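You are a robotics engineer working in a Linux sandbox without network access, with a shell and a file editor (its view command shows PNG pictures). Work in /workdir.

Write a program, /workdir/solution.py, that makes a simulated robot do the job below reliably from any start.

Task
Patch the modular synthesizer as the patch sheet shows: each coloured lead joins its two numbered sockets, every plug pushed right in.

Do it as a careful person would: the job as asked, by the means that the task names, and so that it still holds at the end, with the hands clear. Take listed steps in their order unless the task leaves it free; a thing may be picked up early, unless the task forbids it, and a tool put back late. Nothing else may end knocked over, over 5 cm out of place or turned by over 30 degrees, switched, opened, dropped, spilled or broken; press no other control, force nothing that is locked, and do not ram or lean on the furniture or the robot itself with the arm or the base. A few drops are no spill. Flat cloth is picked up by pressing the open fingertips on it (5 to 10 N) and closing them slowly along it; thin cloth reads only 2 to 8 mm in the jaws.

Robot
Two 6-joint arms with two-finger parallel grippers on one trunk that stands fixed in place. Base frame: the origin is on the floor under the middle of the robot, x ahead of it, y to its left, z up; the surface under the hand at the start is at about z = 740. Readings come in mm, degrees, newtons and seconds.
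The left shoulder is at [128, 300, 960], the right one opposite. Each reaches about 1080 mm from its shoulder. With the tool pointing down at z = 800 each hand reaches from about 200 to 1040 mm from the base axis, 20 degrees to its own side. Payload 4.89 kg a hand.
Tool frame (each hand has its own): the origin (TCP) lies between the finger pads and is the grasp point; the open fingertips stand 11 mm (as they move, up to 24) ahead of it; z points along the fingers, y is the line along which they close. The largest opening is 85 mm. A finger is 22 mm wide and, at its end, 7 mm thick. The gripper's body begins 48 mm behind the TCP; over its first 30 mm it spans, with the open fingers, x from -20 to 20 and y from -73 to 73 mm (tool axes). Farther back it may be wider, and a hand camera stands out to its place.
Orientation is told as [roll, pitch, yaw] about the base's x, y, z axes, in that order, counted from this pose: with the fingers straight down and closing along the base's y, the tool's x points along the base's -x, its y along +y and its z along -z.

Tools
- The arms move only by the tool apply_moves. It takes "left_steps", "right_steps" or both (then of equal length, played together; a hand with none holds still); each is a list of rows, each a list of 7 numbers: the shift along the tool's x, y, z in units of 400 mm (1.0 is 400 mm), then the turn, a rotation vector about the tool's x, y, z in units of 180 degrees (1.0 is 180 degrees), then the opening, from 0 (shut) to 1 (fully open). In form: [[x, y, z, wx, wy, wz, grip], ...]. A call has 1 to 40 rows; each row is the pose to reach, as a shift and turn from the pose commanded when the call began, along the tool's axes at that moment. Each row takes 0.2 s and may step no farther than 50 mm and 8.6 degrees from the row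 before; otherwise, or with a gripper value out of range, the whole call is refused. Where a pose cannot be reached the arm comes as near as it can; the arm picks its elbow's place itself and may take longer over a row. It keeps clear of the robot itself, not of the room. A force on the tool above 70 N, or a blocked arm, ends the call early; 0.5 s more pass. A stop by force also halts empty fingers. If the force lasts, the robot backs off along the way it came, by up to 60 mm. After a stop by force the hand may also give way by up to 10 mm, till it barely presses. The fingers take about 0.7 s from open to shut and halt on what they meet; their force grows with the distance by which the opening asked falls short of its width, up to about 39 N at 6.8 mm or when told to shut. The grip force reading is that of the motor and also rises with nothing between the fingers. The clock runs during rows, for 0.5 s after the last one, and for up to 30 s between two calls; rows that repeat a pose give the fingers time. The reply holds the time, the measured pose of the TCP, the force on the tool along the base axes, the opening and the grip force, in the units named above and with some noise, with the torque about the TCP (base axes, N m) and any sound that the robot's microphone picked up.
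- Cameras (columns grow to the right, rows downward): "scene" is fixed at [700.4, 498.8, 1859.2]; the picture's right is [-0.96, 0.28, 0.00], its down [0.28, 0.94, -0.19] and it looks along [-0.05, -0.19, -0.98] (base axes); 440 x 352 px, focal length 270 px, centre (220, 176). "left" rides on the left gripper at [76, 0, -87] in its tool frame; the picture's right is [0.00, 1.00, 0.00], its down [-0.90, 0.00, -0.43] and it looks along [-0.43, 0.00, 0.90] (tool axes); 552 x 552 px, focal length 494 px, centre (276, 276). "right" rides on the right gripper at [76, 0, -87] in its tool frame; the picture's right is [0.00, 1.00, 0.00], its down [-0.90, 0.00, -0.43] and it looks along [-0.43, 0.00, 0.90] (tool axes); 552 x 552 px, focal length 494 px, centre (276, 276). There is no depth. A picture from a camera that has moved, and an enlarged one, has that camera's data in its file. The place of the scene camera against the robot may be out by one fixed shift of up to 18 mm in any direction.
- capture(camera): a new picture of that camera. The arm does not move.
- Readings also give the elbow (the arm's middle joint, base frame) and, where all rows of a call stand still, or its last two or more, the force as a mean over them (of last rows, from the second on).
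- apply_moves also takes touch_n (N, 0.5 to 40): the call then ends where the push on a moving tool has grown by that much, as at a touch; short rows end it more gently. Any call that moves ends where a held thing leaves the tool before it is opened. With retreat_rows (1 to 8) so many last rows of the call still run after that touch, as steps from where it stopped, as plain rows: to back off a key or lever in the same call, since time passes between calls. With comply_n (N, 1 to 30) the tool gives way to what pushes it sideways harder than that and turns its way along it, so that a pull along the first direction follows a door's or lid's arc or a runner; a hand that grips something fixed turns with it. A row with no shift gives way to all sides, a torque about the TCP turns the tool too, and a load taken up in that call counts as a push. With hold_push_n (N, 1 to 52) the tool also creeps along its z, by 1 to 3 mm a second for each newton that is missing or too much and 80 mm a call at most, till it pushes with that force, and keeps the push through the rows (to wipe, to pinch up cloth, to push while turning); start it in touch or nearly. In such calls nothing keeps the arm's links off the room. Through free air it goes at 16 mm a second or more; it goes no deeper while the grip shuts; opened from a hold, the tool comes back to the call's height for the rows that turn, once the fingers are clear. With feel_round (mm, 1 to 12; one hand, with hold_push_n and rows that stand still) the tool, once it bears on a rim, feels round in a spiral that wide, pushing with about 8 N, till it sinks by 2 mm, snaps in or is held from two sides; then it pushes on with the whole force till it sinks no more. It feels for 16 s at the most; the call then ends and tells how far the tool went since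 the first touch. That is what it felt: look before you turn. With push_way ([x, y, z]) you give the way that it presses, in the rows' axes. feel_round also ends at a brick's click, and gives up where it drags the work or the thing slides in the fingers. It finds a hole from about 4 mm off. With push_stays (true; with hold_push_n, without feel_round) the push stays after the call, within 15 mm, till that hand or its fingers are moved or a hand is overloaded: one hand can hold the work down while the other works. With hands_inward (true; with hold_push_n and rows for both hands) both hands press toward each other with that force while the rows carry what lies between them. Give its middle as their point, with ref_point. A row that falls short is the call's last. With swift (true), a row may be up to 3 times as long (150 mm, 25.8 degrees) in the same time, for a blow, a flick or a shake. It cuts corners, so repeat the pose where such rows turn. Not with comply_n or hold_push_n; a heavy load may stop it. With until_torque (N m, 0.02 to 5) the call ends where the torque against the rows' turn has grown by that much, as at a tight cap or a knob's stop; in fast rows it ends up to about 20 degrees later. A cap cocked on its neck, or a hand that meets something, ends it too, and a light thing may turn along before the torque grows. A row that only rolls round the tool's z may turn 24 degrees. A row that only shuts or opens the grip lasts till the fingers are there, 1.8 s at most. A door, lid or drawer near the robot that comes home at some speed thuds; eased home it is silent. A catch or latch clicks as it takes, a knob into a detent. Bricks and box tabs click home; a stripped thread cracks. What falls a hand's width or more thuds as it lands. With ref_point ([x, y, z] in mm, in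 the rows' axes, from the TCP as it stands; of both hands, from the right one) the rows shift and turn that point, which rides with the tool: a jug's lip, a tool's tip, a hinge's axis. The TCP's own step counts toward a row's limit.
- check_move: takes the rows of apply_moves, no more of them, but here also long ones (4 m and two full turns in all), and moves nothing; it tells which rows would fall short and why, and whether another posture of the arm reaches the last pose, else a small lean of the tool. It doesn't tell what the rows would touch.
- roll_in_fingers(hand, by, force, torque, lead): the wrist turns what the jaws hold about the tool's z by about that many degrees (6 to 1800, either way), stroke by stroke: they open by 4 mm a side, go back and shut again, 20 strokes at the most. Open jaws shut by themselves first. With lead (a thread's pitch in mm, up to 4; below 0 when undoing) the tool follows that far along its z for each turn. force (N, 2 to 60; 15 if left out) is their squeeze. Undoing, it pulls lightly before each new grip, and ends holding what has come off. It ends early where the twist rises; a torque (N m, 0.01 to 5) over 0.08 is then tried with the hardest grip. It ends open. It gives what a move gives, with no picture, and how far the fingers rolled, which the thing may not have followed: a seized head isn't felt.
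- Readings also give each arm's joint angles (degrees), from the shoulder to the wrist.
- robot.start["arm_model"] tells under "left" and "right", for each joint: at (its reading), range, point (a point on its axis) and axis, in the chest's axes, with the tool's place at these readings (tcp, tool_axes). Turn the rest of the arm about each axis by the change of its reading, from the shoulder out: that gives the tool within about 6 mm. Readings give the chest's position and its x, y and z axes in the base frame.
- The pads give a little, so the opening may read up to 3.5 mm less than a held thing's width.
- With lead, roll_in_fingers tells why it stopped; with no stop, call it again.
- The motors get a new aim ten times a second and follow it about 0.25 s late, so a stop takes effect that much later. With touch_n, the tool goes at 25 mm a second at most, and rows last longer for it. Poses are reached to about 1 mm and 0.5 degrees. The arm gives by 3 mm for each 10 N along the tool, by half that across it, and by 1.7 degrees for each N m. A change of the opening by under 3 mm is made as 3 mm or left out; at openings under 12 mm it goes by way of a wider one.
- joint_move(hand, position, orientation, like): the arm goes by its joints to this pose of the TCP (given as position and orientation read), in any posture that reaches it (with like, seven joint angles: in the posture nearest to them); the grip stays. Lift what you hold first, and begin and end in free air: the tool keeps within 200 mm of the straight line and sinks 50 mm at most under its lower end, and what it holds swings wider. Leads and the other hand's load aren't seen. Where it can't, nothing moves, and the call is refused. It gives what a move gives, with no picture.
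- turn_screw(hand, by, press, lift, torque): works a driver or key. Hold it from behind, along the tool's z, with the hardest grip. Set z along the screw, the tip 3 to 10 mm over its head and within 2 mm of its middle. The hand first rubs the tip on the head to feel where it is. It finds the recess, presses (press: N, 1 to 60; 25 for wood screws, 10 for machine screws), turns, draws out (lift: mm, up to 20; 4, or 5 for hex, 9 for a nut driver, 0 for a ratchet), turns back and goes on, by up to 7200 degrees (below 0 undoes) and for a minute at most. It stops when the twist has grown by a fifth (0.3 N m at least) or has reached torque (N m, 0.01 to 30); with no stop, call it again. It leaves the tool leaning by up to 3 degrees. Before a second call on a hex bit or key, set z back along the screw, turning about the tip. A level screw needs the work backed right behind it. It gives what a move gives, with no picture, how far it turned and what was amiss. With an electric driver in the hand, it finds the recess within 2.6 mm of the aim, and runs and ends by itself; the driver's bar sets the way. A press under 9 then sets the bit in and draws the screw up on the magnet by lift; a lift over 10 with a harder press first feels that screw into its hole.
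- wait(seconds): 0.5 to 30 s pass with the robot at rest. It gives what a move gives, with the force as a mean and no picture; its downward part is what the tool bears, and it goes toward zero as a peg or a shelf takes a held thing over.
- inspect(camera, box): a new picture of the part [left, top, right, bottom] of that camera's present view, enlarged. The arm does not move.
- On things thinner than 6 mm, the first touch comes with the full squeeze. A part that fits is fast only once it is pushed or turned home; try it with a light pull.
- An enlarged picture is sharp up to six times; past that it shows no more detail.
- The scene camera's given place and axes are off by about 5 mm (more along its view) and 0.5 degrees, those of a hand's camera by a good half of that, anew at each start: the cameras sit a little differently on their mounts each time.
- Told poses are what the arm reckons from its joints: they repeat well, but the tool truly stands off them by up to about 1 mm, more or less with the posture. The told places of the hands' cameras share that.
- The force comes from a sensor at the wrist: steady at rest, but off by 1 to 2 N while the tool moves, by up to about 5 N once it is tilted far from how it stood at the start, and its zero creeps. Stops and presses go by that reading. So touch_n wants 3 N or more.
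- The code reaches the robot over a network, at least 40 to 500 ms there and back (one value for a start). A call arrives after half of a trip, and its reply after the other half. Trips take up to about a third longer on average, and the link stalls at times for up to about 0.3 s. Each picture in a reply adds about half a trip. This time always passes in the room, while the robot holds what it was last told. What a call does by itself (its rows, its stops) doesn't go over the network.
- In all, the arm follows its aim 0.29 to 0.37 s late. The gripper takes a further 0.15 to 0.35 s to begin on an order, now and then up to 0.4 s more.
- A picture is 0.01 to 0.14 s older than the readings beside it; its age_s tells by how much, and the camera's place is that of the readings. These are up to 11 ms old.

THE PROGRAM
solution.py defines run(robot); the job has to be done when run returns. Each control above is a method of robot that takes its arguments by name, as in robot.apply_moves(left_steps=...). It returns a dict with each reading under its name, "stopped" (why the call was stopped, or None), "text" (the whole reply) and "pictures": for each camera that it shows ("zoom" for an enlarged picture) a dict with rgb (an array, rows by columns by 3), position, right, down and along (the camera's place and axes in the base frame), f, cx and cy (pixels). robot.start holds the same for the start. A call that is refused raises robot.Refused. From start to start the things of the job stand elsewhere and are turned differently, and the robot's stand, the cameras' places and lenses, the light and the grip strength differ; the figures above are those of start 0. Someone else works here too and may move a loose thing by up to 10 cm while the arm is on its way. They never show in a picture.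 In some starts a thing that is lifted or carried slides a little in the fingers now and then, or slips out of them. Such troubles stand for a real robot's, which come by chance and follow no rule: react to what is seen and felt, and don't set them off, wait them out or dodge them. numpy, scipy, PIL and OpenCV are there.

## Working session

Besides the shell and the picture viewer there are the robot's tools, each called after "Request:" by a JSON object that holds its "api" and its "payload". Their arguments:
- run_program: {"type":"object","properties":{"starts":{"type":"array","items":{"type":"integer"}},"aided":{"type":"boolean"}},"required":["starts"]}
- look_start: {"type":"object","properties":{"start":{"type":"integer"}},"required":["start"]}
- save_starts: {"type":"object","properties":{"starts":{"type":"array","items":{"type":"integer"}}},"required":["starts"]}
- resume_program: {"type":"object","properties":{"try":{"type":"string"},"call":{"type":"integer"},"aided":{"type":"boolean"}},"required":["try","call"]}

Start 0 reads:
time_s: 0.0
left_position: [454.2, 490.0, 1103.1]
left_orientation: [0.0, 0.0, 0.0]
left_wrist_force: [0.0, 0.0, 0.0]
left_ft_torque: [0.0, 0.0, 0.0]
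left_finger_gap: 85.2
left_grasp_force: 0.1
left_joint angles: [-29.7, -15.5, 0.0, 109.1, 93.5, 90.0, -29.7]
left_elbow: [-35.0, 358.1, 1368.9]
right_position: [472.4, -39.9, 1121.1]
right_orientation: [0.1, -0.1, 0.1]
right_wrist_force: [0.0, 0.0, 0.0]
right_ft_torque: [0.0, 0.0, 0.0]
right_finger_gap: 85.2
right_grasp_force: 0.0
right_joint angles: [28.9, 7.1, 0.0, 85.6, 92.8, 90.0, 28.8]
right_elbow: [103.1, -388.1, 1382.2]
chest position: [-0.0, -0.1, 960.1]
chest axes: [[1.0, -0.0002, 0.0], [0.0002, 1.0, 0.0], [0.0, 0.0, 1.0]]
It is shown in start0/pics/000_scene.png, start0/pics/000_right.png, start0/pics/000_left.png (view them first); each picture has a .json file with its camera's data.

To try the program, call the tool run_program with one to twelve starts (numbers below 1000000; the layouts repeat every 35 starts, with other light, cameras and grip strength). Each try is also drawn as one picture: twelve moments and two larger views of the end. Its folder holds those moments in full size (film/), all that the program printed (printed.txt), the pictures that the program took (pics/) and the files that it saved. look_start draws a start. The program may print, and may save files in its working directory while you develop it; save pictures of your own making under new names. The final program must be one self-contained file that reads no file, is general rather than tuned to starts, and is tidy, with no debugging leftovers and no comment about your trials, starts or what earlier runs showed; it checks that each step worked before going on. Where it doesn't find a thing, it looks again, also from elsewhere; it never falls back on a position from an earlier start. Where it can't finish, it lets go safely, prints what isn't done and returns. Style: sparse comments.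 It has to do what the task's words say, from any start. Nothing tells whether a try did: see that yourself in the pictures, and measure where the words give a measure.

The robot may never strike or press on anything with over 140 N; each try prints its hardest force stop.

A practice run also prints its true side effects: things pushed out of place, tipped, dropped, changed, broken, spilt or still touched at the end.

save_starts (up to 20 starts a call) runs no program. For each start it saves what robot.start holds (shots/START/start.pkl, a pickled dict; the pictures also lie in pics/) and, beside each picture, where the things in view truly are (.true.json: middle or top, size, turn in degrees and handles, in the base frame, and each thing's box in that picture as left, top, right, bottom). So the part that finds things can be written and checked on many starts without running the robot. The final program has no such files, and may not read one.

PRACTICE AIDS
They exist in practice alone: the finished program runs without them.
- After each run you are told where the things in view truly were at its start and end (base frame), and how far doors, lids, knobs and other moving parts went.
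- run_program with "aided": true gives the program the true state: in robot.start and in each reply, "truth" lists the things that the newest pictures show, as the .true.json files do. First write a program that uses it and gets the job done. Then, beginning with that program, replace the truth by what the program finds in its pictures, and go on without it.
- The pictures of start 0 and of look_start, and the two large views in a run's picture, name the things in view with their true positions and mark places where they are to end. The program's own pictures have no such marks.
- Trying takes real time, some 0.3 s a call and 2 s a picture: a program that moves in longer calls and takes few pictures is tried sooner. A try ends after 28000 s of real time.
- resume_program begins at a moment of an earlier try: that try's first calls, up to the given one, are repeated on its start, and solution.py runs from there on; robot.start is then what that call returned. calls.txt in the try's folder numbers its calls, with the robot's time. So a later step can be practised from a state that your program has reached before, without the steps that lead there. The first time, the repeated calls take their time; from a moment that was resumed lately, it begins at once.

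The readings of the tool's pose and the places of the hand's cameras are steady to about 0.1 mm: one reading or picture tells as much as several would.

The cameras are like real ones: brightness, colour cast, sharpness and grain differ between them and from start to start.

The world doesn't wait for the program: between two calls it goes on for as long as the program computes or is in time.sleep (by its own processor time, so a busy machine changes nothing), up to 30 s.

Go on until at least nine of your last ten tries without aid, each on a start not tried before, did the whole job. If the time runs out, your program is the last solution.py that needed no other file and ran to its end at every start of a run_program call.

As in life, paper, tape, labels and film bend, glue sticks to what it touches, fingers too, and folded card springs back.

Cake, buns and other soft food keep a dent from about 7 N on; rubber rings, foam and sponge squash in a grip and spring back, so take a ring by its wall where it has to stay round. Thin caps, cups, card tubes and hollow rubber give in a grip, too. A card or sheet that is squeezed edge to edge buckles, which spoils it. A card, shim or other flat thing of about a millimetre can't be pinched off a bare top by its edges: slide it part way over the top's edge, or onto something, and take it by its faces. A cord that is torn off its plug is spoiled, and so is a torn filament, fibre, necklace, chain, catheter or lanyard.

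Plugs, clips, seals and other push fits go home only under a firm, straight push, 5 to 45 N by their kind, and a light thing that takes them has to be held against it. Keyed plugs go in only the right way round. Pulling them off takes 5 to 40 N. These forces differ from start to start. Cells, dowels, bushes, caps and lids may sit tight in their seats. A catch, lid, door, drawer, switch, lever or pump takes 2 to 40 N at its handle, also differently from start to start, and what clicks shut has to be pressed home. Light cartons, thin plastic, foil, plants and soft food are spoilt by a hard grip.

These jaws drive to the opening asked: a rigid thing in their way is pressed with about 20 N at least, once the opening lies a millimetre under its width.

```bash
cd /workdir; ls -laR . | head -50; cat start0/pics/*.json; nproc; free -g; python3 -c "import cv2, scipy, numpy; print(cv2.__version__, scipy.__version__, numpy.__version__)"
```

```text
.:
total 16
drwxr-xr-x  4 agent agent 4096 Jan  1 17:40 .
drwxr-xr-x 22 root  root  4096 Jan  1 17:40 ..
drwxr-xr-x  2 agent agent 4096 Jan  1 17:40 pics
drwxr-xr-x  3 agent agent 4096 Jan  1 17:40 start0

./pics:
total 8
drwxr-xr-x 2 agent agent 4096 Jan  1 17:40 .
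drwxr-xr-x 4 agent agent 4096 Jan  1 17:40 ..

./start0:
total 12
drwxr-xr-x 3 agent agent 4096 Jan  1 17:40 .
drwxr-xr-x 4 agent agent 4096 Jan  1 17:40 ..
drwxr-xr-x 2 agent agent 4096 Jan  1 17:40 pics

./start0/pics:
total 1304
drwxr-xr-x 2 agent agent   4096 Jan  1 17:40 .
drwxr-xr-x 3 agent agent   4096 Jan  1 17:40 ..
-rw-r--r-- 1 agent agent    194 Jan  1  1970 000_left.json
-rw-r--r-- 1 agent agent 509486 Jan  1  1970 000_left.png
-rw-r--r-- 1 agent agent    190 Jan  1  1970 000_right.json
-rw-r--r-- 1 agent agent 500348 Jan  1  1970 000_right.png
-rw-r--r-- 1 agent agent    193 Jan  1  1970 000_scene.json
-rw-r--r-- 1 agent agent 298751 Jan  1  1970 000_scene.png
{"position": [377.9, 490.1, 1188.8], "right": [0.0019, 1.0, -0.0002], "down": [0.9024, -0.0016, 0.4309], "along": [0.4309, -0.001, -0.9024], "f": 493.7, "cx": 276.0, "cy": 276.0, "age_s": 0.049}{"position": [395.7, -40.4, 1208.1], "right": [0.0006, 1.0, 0.0011], "down": [0.902, -0.001, 0.4317], "along": [0.4317, 0.0007, -0.902], "f": 493.7, "cx": 276.0, "cy": 276.0, "age_s": 0.037}{"position": [700.4, 498.8, 1859.2], "right": [-0.9592, 0.2826, 0.0], "down": [0.2772, 0.941, -0.1942], "along": [-0.0549, -0.1863, -0.981], "f": 269.8, "cx": 220.0, "cy": 176.0, "age_s": 0.04}2
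               total        used        free      shared  buff/cache   available
Mem:               3           0           3           0           0           3
Swap:              0           0           0
4.12.0 1.16.1 2.3.5
```

View /workdir/start0/pics/000_scene.png

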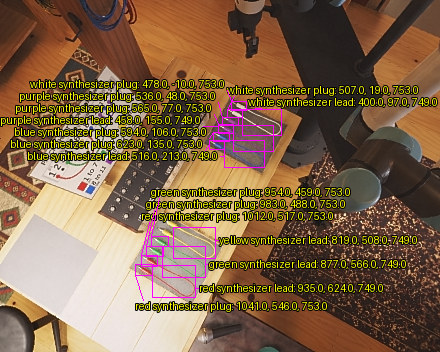

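View /workdir/start0/pics/000_right.png

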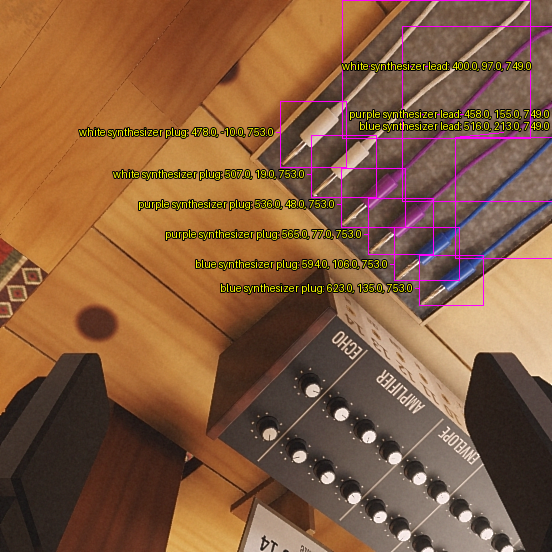

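View /workdir/start0/pics/000_left.png

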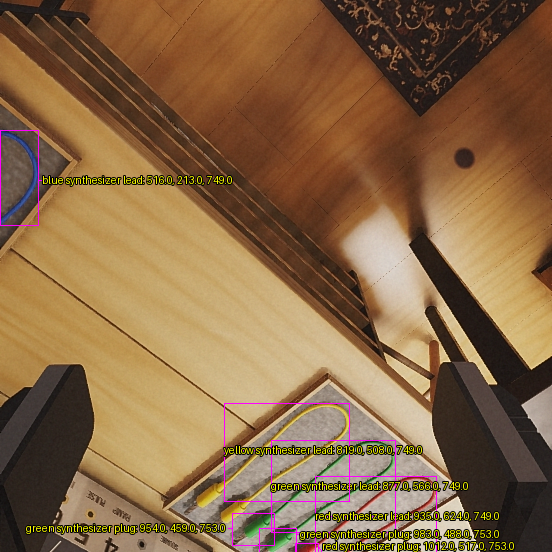

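Request:
{"api": "save_starts", "payload": {"starts": [0,1,2,3,4,5,6,7,8,9,10,11,12,13,14,15,16,17,18,19]}}

```text
shots/0: start.pkl, pics/000_scene.true.json, pics/000_right.true.json, pics/000_left.true.json
shots/1: start.pkl, pics/000_scene.true.json, pics/000_right.true.json, pics/000_left.true.json
shots/2: start.pkl, pics/000_scene.true.json, pics/000_right.true.json, pics/000_left.true.json
shots/3: start.pkl, pics/000_scene.true.json, pics/000_right.true.json, pics/000_left.true.json
shots/4: start.pkl, pics/000_scene.true.json, pics/000_right.true.json, pics/000_left.true.json
shots/5: start.pkl, pics/000_scene.true.json, pics/000_right.true.json, pics/000_left.true.json
shots/6: start.pkl, pics/000_scene.true.json, pics/000_right.true.json, pics/000_left.true.json
shots/7: start.pkl, pics/000_scene.true.json, pics/000_right.true.json, pics/000_left.true.json
shots/8: start.pkl, pics/000_scene.true.json, pics/000_right.true.json, pics/000_left.true.json
shots/9: start.pkl, pics/000_scene.true.json, pics/000_right.true.json, pics/000_left.true.json
shots/10: start.pkl, pics/000_scene.true.json, pics/000_right.true.json, pics/000_left.true.json
shots/11: start.pkl, pics/000_scene.true.json, pics/000_right.true.json, pics/000_left.true.json
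shots/12: start.pkl, pics/000_scene.true.json, pics/000_right.true.json, pics/000_left.true.json
shots/13: start.pkl, pics/000_scene.true.json, pics/000_right.true.json, pics/000_left.true.json
shots/14: start.pkl, pics/000_scene.true.json, pics/000_right.true.json, pics/000_left.true.json
shots/15: start.pkl, pics/000_scene.true.json, pics/000_right.true.json, pics/000_left.true.json
shots/16: start.pkl, pics/000_scene.true.json, pics/000_right.true.json, pics/000_left.true.json
shots/17: start.pkl, pics/000_scene.true.json, pics/000_right.true.json, pics/000_left.true.json
shots/18: start.pkl, pics/000_scene.true.json, pics/000_right.true.json, pics/000_left.true.json
shots/19: start.pkl, pics/000_scene.true.json, pics/000_right.true.json, pics/000_left.true.json
```

Request:
{"api": "save_starts", "payload": {"starts": [20,21,22,23,24,25,26,27,28,29,30,31,32,33,34]}}

```text
shots/20: start.pkl, pics/000_scene.true.json, pics/000_right.true.json, pics/000_left.true.json
shots/21: start.pkl, pics/000_scene.true.json, pics/000_right.true.json, pics/000_left.true.json
shots/22: start.pkl, pics/000_scene.true.json, pics/000_right.true.json, pics/000_left.true.json
shots/23: start.pkl, pics/000_scene.true.json, pics/000_right.true.json, pics/000_left.true.json
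shots/24: start.pkl, pics/000_scene.true.json, pics/000_right.true.json, pics/000_left.true.json
shots/25: start.pkl, pics/000_scene.true.json, pics/000_right.true.json, pics/000_left.true.json
shots/26: start.pkl, pics/000_scene.true.json, pics/000_right.true.json, pics/000_left.true.json
shots/27: start.pkl, pics/000_scene.true.json, pics/000_right.true.json, pics/000_left.true.json
shots/28: start.pkl, pics/000_scene.true.json, pics/000_right.true.json, pics/000_left.true.json
shots/29: start.pkl, pics/000_scene.true.json, pics/000_right.true.json, pics/000_left.true.json
shots/30: start.pkl, pics/000_scene.true.json, pics/000_right.true.json, pics/000_left.true.json
shots/31: start.pkl, pics/000_scene.true.json, pics/000_right.true.json, pics/000_left.true.json
shots/32: start.pkl, pics/000_scene.true.json, pics/000_right.true.json, pics/000_left.true.json
shots/33: start.pkl, pics/000_scene.true.json, pics/000_right.true.json, pics/000_left.true.json
shots/34: start.pkl, pics/000_scene.true.json, pics/000_right.true.json, pics/000_left.true.json
```

```bash
cd /workdir; ls -la shots/0 shots/0/pics; cat shots/0/pics/000_scene.true.json; python3 -c "
import pickle, numpy as np
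d=pickle.load(open('shots/0/start.pkl','rb'))
for k,v in d.items():
    if k=='pictures':
        for c,p in v.items():
            print(c,{a:(b.shape if hasattr(b,'shape') and a=='rgb' else b) for a,b in p.items()})
    else: print(k,v)
"
```

```text
shots/0:
total 2256
drwxr-xr-x  3 agent agent    4096 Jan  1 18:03 .
drwxr-xr-x 37 agent agent    4096 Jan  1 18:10 ..
drwxr-xr-x  2 agent agent    4096 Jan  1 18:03 pics
-rw-r--r--  1 agent agent 2297512 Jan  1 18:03 start.pkl

shots/0/pics:
total 1332
drwxr-xr-x 2 agent agent   4096 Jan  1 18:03 .
drwxr-xr-x 3 agent agent   4096 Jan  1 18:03 ..
-rw-r--r-- 1 agent agent    194 Jan  1  1970 000_left.json
-rw-r--r-- 1 agent agent 522472 Jan  1  1970 000_left.png
-rw-r--r-- 1 agent agent   2898 Jan  1  1970 000_left.true.json
-rw-r--r-- 1 agent agent    190 Jan  1  1970 000_right.json
-rw-r--r-- 1 agent agent 508766 Jan  1  1970 000_right.png
-rw-r--r-- 1 agent agent   2956 Jan  1  1970 000_right.true.json
-rw-r--r-- 1 agent agent    193 Jan  1  1970 000_scene.json
-rw-r--r-- 1 agent agent 294239 Jan  1  1970 000_scene.png
-rw-r--r-- 1 agent agent   3162 Jan  1  1970 000_scene.true.json
{"time_s": 0.0, "things": [{"name": "blue synthesizer lead", "centre": [516.0, 213.0, 749.0], "corners": [[477.0, 278.0, 748.0], [448.0, 252.0, 748.0], [568.0, 131.0, 753.0], [597.0, 160.0, 753.0]], "top_z": 753.0, "box": [224, 140, 264, 167]}, {"name": "blue synthesizer plug", "centre": [623.0, 135.0, 753.0], "size": [15.0, 15.0, 76.0], "yaw": -135.0, "tilt": 90, "foot_top_z": [746.0, 761.0], "box": [209, 140, 224, 149]}, {"name": "blue synthesizer plug", "centre": [594.0, 106.0, 753.0], "size": [15.0, 15.0, 76.0], "yaw": -135.0, "tilt": 90, "foot_top_z": [746.0, 761.0], "box": [213, 132, 229, 141]}, {"name": "red synthesizer lead", "centre":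 [935.0, 624.0, 749.0], "corners": [[868.0, 663.0, 748.0], [987.0, 543.0, 753.0], [1016.0, 571.0, 753.0], [895.0, 691.0, 748.0]], "top_z": 753.0, "box": [152, 265, 195, 297]}, {"name": "red synthesizer plug", "centre": [1041.0, 546.0, 753.0], "size": [15.0, 15.0, 76.0], "yaw": -135.0, "tilt": 90, "foot_top_z": [746.0, 761.0], "box": [135, 264, 152, 275]}, {"name": "red synthesizer plug", "centre": [1012.0, 517.0, 753.0], "size": [15.0, 15.0, 76.0], "yaw": -135.0, "tilt": 90, "foot_top_z": [746.0, 761.0], "box": [141, 255, 157, 266]}, {"name": "purple synthesizer lead", "centre": [458.0, 155.0, 749.0], "corners": [[419.0, 221.0, 748.0], [391.0, 194.0, 748.0], [510.0, 73.0, 753.0], [539.0, 102.0, 753.0]], "top_z": 753.0, "box": [233, 125, 273, 151]}, {"name": "purple synthesizer plug", "centre": [565.0, 77.0, 753.0], "size": [15.0, 15.0, 76.0], "yaw": -135.0, "tilt": 90, "foot_top_z": [746.0, 761.0], "box": [218, 124, 233, 133]}, {"name": "purple synthesizer plug", "centre": [536.0, 48.0, 753.0], "size": [15.0, 15.0, 76.0], "yaw": -135.0, "tilt": 90, "foot_top_z": [746.0, 761.0], "box": [222, 117, 238, 125]}, {"name": "green synthesizer lead", "centre": [877.0, 566.0, 749.0], "corners": [[837.0, 633.0, 748.0], [809.0, 605.0, 748.0], [929.0, 485.0, 753.0], [958.0, 513.0, 753.0]], "top_z": 753.0, "box": [162, 246, 205, 277]}, {"name": "green synthesizer plug", "centre": [983.0, 488.0, 753.0], "size": [15.0, 15.0, 76.0], "yaw": -135.0, "tilt": 90, "foot_top_z": [746.0, 761.0], "box": [146, 246, 163, 256]}, {"name": "green synthesizer plug", "centre": [954.0, 459.0, 753.0], "size": [15.0, 15.0, 76.0], "yaw": -135.0, "tilt": 90, "foot_top_z": [746.0, 761.0], "box": [151, 236, 168, 246]}, {"name": "white synthesizer lead", "centre": [400.0, 97.0, 749.0], "corners": [[361.0, 164.0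, 748.0], [332.0, 136.0, 748.0], [452.0, 15.0, 753.0], [481.0, 44.0, 753.0]], "top_z": 753.0, "box": [242, 109, 281, 135]}, {"name": "white synthesizer plug", "centre": [507.0, 19.0, 753.0], "size": [15.0, 15.0, 76.0], "yaw": -135.0, "tilt": 90, "foot_top_z": [746.0, 761.0], "box": [227, 109, 242, 117]}, {"name": "white synthesizer plug", "centre": [478.0, -10.0, 753.0], "size": [15.0, 15.0, 76.0], "yaw": -135.0, "tilt": 90, "foot_top_z": [746.0, 761.0], "box": [231, 101, 246, 110]}, {"name": "yellow synthesizer lead", "centre": [819.0, 508.0, 749.0], "corners": [[779.0, 575.0, 748.0], [752.0, 547.0, 748.0], [871.0, 427.0, 753.0], [900.0, 455.0, 753.0]], "top_z": 753.0, "box": [173, 227, 215, 258]}]}stopped None
text time_s: 0.0
left_position: [454.2, 490.0, 1103.1]
left_orientation: [0.0, 0.0, 0.0]
left_wrist_force: [0.0, 0.0, 0.0]
left_ft_torque: [0.0, 0.0, 0.0]
left_finger_gap: 85.2
left_grasp_force: 0.1
left_joint angles: [-29.7, -15.5, 0.0, 109.1, 93.5, 90.0, -29.7]
left_elbow: [-35.0, 358.1, 1368.9]
right_position: [472.4, -39.9, 1121.1]
right_orientation: [0.1, -0.1, 0.1]
right_wrist_force: [0.0, 0.0, 0.0]
right_ft_torque: [0.0, 0.0, 0.0]
right_finger_gap: 85.2
right_grasp_force: 0.0
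right_joint angles: [28.9, 7.1, 0.0, 85.6, 92.8, 90.0, 28.8]
right_elbow: [103.1, -388.1, 1382.2]
chest position: [-0.0, -0.1, 960.1]
chest axes: [[1.0, -0.0002, 0.0], [0.0002, 1.0, 0.0], [0.0, 0.0, 1.0]]
time_s 0.0
left_position [454.2, 490.0, 1103.1]
left_orientation [0.0, 0.0, 0.0]
left_wrist_force [0.0, 0.0, 0.0]
left_ft_torque [0.0, 0.0, 0.0]
left_finger_gap 85.2
left_grasp_force 0.1
left_joint angles [-29.7, -15.5, 0.0, 109.1, 93.5, 90.0, -29.7]
left_elbow [-35.0, 358.1, 1368.9]
right_position [472.4, -39.9, 1121.1]
right_orientation [0.1, -0.1, 0.1]
right_wrist_force [0.0, 0.0, 0.0]
right_ft_torque [0.0, 0.0, 0.0]
right_finger_gap 85.2
right_grasp_force 0.0
right_joint angles [28.9, 7.1, 0.0, 85.6, 92.8, 90.0, 28.8]
right_elbow [103.1, -388.1, 1382.2]
chest position [-0.0, -0.1, 960.1]
chest axes [[1.0, -0.0002, 0.0], [0.0002, 1.0, 0.0], [0.0, 0.0, 1.0]]
scene {'position': array([ 700.4,  498.8, 1859.2]), 'right': array([-0.9592,  0.2826,  0.    ]), 'down': array([ 0.2772,  0.941 , -0.1942]), 'along': array([-0.0549, -0.1863, -0.981 ]), 'f': 269.8, 'cx': 220.0, 'cy': 176.0, 'age_s': 0.04, 'rgb': (352, 440, 3)}
right {'position': array([ 395.7,  -40.4, 1208.1]), 'right': array([6.0e-04, 1.0e+00, 1.1e-03]), 'down': array([ 0.902 , -0.001 ,  0.4317]), 'along': array([ 4.317e-01,  7.000e-04, -9.020e-01]), 'f': 493.7, 'cx': 276.0, 'cy': 276.0, 'age_s': 0.037, 'rgb': (552, 552, 3)}
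left {'position': array([ 377.9,  490.1, 1188.8]), 'right': array([ 1.9e-03,  1.0e+00, -2.0e-04]), 'down': array([ 0.9024, -0.0016,  0.4309]), 'along': array([ 0.4309, -0.001 , -0.9024]), 'f': 493.7, 'cx': 276.0, 'cy': 276.0, 'age_s': 0.049, 'rgb': (552, 552, 3)}
arm_model {'left': {'at': [-29.66, -15.55, 0.0, 109.1, 93.54, 90.0, -29.66], 'range': [[-170.0, 170.0], [-95.0, 112.0], [0.0, 0.0], [2.0, 164.0], [-66.0, 273.0], [-170.0, 170.0], [-175.0, 175.0]], 'point': [[60.0, 420.0, 0.0], [128.3, 300.1, 0.0], [128.3, 300.1, 0.0], [-35.5, 357.5, 409.4], [304.5, 551.1, 385.2], [367.3, 440.8, 385.2], [454.2, 490.3, 285.2]], 'axis': [[0.0, 0.0, -1.0], [-0.4948, 0.869, 0.0], [0.0, 0.0, 0.0], [-0.4948, 0.869, 0.0], [0.4948, -0.869, 0.0], [0.869, 0.4948, -0.0002], [0.0002, 0.0001, 1.0]], 'slides': [False, False, False, False, False, False, False], 'tcp': [454.2, 490.2, 143.1], 'tool_axes': [[-1.0, 0.0001, 0.0002], [0.0001, 1.0, -0.0001], [-0.0002, -0.0001, -1.0]]}, 'right': {'at': [28.85, 7.13, 0.0, 85.59, 92.81, 89.98, 28.79], 'range': [[-170.0, 170.0], [-95.0, 112.0], [0.0, 0.0], [2.0, 164.0], [-66.0, 273.0], [-170.0, 170.0], [-175.0, 175.0]], 'point': [[60.0, -420.0, 0.0], [-6.6, -299.1, 0.0], [-6.6, -299.1, 0.0], [102.9, -388.4, 421.7], [445.8, -199.5, 403.1], [384.5, -88.2, 403.1], [472.2, -39.9, 303.2]], 'axis': [[0.0, 0.0, 1.0], [-0.4825, 0.8759, 0.0], [0.0, 0.0, 0.0], [-0.4825, 0.8759, 0.0], [0.4825, -0.8759, 0.0], [-0.8759, -0.4825, -0.0015], [0.0011, 0.001, -1.0]], 'slides': [False, False, False, False, False, False, False], 'tcp': [472.4, -39.7, 161.2], 'tool_axes': [[-1.0, -0.0011, -0.0011], [-0.0011, 1.0, 0.001], [0.0011, 0.001, -1.0]]}}
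```

```bash
cd /workdir; mkdir -p view; cat > montage.py <<'E'
import sys, numpy as np
from PIL import Image, ImageDraw
def montage(files, cols, out, scale=1.0, labels=None):
    ims=[Image.open(f).convert('RGB') if isinstance(f,str) else Image.fromarray(f) for f in files]
    w=int(max(i.width for i in ims)*scale); h=int(max(i.height for i in ims)*scale)
    rows=(len(ims)+cols-1)//cols
    M=Image.new('RGB',(w*cols,h*rows))
    for k,i in enumerate(ims):
        i=i.resize((int(i.width*scale),int(i.height*scale)),Image.LANCZOS)
        if labels: ImageDraw.Draw(i).text((3,3),str(labels[k]),fill=(0,255,255))
        M.paste(i,((k%cols)*w,(k//cols)*h))
    M.save(out)
if __name__=='__main__':
    import os
    montage(sys.argv[4:],int(sys.argv[2]),sys.argv[1],float(sys.argv[3]),[os.path.basename(f) for f in sys.argv[4:]])
E
python3 -c "
from montage import *
for a in range(3):
    r=range(a*12,min(35,a*12+12))
    montage([f'shots/{i}/pics/000_scene.png' for i in r],4,f'view/sc{a}.png',1.0,list(r))
"
python3 - <<'E'
import json,pickle,numpy as np
for s in range(35):
    d=pickle.load(open(f'/workdir/shots/{s}/start.pkl','rb'))
    t=json.load(open(f'/workdir/shots/{s}/pics/000_scene.true.json'))['things']
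    P=[x for x in t if 'plug' in x['name']]
    c=np.array([x['centre'] for x in P])
    print(s,d['left_position'],d['right_position'],d['chest position'],'n',len(P),'yaw',set(x['yaw'] for x in P),c.min(0),c.max(0),d['pictures']['scene']['position'],d['pictures']['scene']['f'],d['pictures']['left']['f'], set(x['name'] for x in t if 'synthesizer' not in x['name']))
E
```

```text
0 [454.2, 490.0, 1103.1] [472.4, -39.9, 1121.1] [-0.0, -0.1, 960.1] n 10 yaw {-135.0} [478. -10. 753.] [1041.  546.  753.] [ 700.4  498.8 1859.2] 269.8 493.7 set()
1 [498.8, 580.7, 1088.1] [473.6, -24.3, 1118.9] [-0.2, 0.0, 959.8] n 10 yaw {-132.0, -137.0} [428.   3. 753.] [985. 589. 753.] [ 493.2  441.  1849.7] 324.9 493.7 set()
2 [560.1, 447.2, 1087.3] [473.3, -31.9, 1100.8] [0.0, -0.0, 960.0] n 10 yaw {-135.0, -137.0} [459.   5. 753.] [1036.  555.  753.] [ 679.3  493.3 1865.5] 278.8 493.7 set()
3 [454.0, 575.3, 1095.9] [560.5, -2.5, 1045.4] [0.0, -0.2, 960.0] n 10 yaw {-135.0, -140.0} [424.  22. 753.] [1005.  592.  753.] [ 358.9  212.1 1823.9] 337.8 493.7 set()
4 [564.3, 534.3, 1071.7] [559.7, 31.4, 1071.8] [0.1, -0.1, 960.1] n 10 yaw {-135.0, -137.0} [425.  27. 753.] [1006.  581.  753.] [ 655.8  638.4 1832.4] 352.7 493.7 set()
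5 [563.8, 419.0, 1034.8] [472.3, -46.5, 1107.8] [-0.1, 0.0, 960.0] n 10 yaw {-136.0, -141.0} [453. -10. 753.] [1028.  553.  753.] [ 834.2  619.9 1813.9] 281.9 493.7 set()
6 [410.8, 469.5, 1116.6] [472.4, 31.8, 1113.9] [-0.0, 0.1, 960.1] n 10 yaw {-134.0, -133.0} [431.   9. 753.] [1005.  592.  753.] [ 600.6  407.1 1876.7] 348.0 493.7 set()
7 [535.1, 474.6, 1132.9] [471.1, 54.0, 1063.1] [0.0, -0.1, 960.1] n 10 yaw {-135.0, -133.0} [477.  60. 753.] [1035.  627.  753.] [ 651.2  585.1 1862.6] 368.2 493.7 set()
8 [424.2, 439.9, 1085.9] [473.4, 27.6, 1101.5] [-0.1, 0.1, 960.0] n 10 yaw {-135.0, -133.0} [436.  25. 753.] [1006.  581.  753.] [ 640.3  496.6 1875.3] 362.7 493.7 set()
9 [562.7, 501.4, 1031.0] [559.3, -43.6, 1093.7] [0.0, 0.1, 960.1] n 10 yaw {-133.0, -137.0} [470. -23. 753.] [1034.  573.  753.] [ 491.7  470.3 1845.9] 326.1 493.7 set()
10 [479.1, 570.5, 1093.5] [557.1, 66.3, 1034.5] [-0.0, 0.1, 959.9] n 10 yaw {-136.0, -135.0} [430.  75. 753.] [1006.  652.  753.] [ 606.8  584.  1858.2] 340.7 493.7 set()
11 [407.5, 616.4, 1120.3] [556.8, 68.8, 1037.3] [-0.0, 0.0, 960.1] n 10 yaw {-135.0, -133.0} [431.  88. 753.] [1001.  680.  753.] [ 559.7  482.1 1871.3] 320.5 493.7 set()
12 [504.4, 537.3, 1119.9] [473.7, -26.2, 1109.8] [0.0, -0.0, 960.1] n 10 yaw {-135.0, -133.0} [435.   7. 753.] [1006.  581.  753.] [ 681.7  573.6 1845. ] 329.4 493.7 set()
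13 [459.9, 649.7, 1062.7] [559.5, 31.4, 1041.0] [0.3, -0.1, 960.1] n 10 yaw {-134.0, -137.0} [420.  83. 753.] [1011.  670.  753.] [ 583.5  644.6 1849.8] 379.1 493.7 set()
14 [406.0, 503.6, 1114.0] [474.2, 3.2, 1122.9] [-0.0, 0.0, 960.2] n 10 yaw {-135.0, -133.0} [436.  28. 753.] [1006.  581.  753.] [ 411.4  379.  1848.2] 344.1 493.7 set()
15 [447.6, 570.6, 1115.9] [560.0, -14.3, 1039.5] [0.1, 0.1, 959.9] n 10 yaw {-135.0, -133.0} [424.  25. 753.] [1005.  605.  753.] [ 781.9  646.8 1834.5] 321.5 493.7 set()
16 [437.6, 544.5, 1032.4] [474.5, 16.3, 1111.0] [0.1, -0.1, 960.0] n 10 yaw {-135.0, -130.0} [428.  12. 753.] [1006.  581.  753.] [ 533.7  387.7 1864. ] 332.3 493.7 set()
17 [406.3, 432.6, 1084.3] [560.1, 9.3, 1042.7] [-0.1, -0.1, 960.0] n 10 yaw {-135.0} [437.   7. 753.] [1006.  582.  753.] [ 186.2  357.9 2137.3] 415.4 493.7 set()
18 [442.0, 471.3, 1109.9] [473.3, -32.7, 1133.5] [-0.1, 0.0, 960.1] n 10 yaw {-136.0, -134.0} [424.  22. 753.] [1005.  594.  753.] [1414.5 1335.2 1289.6] 483.6 493.7 set()
19 [484.7, 506.7, 1066.1] [558.3, -52.7, 1065.5] [0.1, -0.1, 960.0] n 10 yaw {-135.0, -133.0} [439.  12. 753.] [998. 596. 753.] [1112.5  874.3 1584.6] 342.1 493.7 set()
20 [469.9, 367.7, 1035.0] [474.4, 2.9, 1105.2] [-0.1, -0.1, 960.1] n 8 yaw {-133.0, -132.0} [459. -27. 753.] [929. 441. 753.] [   1.8   19.2 1484.4] 182.9 493.7 {'right lead tray'}
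21 [534.3, 500.3, 1124.0] [560.5, -10.1, 1060.5] [-0.0, -0.0, 960.1] n 10 yaw {-134.0, -137.0} [423.  25. 753.] [1013.  592.  753.] [ 493.1  443.8 1861.6] 288.4 493.7 set()
22 [455.1, 395.2, 1099.6] [559.4, -31.2, 1095.2] [0.0, -0.0, 960.2] n 10 yaw {-136.0, -134.0} [440.  21. 753.] [998. 601. 753.] [1370.1 1359.3 1352.1] 483.6 493.7 set()
23 [544.3, 476.4, 1130.7] [472.6, 36.7, 1106.2] [-0.1, 0.1, 960.2] n 10 yaw {-136.0, -137.0} [435.  21. 753.] [1001.  607.  753.] [ 381.   306.4 1833.5] 282.4 493.7 set()
24 [511.3, 539.2, 1133.0] [470.9, 56.4, 1063.6] [0.0, 0.1, 960.0] n 10 yaw {-136.0, -139.0} [468.  66. 753.] [1033.  622.  753.] [ 824.8  680.1 1822.1] 296.1 493.7 set()
25 [516.6, 456.6, 1055.4] [559.5, -28.1, 1083.9] [-0.0, 0.0, 960.2] n 10 yaw {-133.0, -131.0} [472.  -6. 753.] [1034.  577.  753.] [ 908.2  647.7 1812. ] 290.9 493.7 set()
26 [400.6, 546.1, 1064.2] [382.7, 64.6, 1128.4] [0.0, -0.0, 959.9] n 10 yaw {-136.0, -132.0} [432.  72. 753.] [987. 665. 753.] [ 442.1  497.8 1831.2] 277.8 493.7 set()
27 [494.0, 573.3, 1114.4] [558.9, -44.3, 1060.7] [-0.0, -0.1, 959.9] n 10 yaw {-135.0, -132.0} [433.   9. 753.] [1006.  581.  753.] [ 357.8  250.  1822.9] 339.4 493.7 set()
28 [491.1, 445.8, 1110.2] [472.6, -41.1, 1137.7] [0.1, -0.1, 960.0] n 10 yaw {-135.0} [432.  25. 753.] [1006.  581.  753.] [ 549.6  425.4 1867.4] 281.5 493.7 set()
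29 [451.5, 509.7, 1120.7] [556.7, 64.3, 1036.9] [0.0, -0.0, 960.0] n 10 yaw {-135.0} [463.  53. 753.] [1041.  617.  753.] [ 517.2  333.7 1859.9] 287.1 493.7 set()
30 [478.9, 535.8, 1040.9] [560.6, 7.0, 1090.4] [0.1, 0.0, 960.1] n 10 yaw {-135.0, -140.0} [415.  14. 753.] [1006.  581.  753.] [ 621.8  629.2 2184.9] 483.6 493.7 set()
31 [419.5, 498.0, 1115.3] [472.5, -40.7, 1122.0] [-0.1, -0.1, 960.0] n 10 yaw {-139.0, -131.0} [441.  13. 753.] [1009.  587.  753.] [ 518.4  576.7 1840.9] 379.3 493.7 set()
32 [514.1, 520.8, 1082.9] [559.6, -29.0, 1072.4] [0.1, -0.0, 960.1] n 10 yaw {-135.0, -133.0} [438.  26. 753.] [1006.  581.  753.] [1507.6 1684.1 1536.5] 483.6 493.7 set()
33 [572.4, 502.7, 1103.5] [560.5, -10.9, 1076.9] [-0.0, -0.1, 959.9] n 10 yaw {-132.0, -130.0} [445.  14. 753.] [1000.  597.  753.] [ 452.7  314.3 1857.8] 327.9 493.7 set()
34 [506.1, 519.2, 1043.8] [560.7, 26.6, 1094.8] [-0.1, -0.1, 960.1] n 10 yaw {-135.0, -137.0} [437.  16. 753.] [1006.  581.  753.] [ 671.6  545.4 1858.3] 344.2 493.7 set()
```

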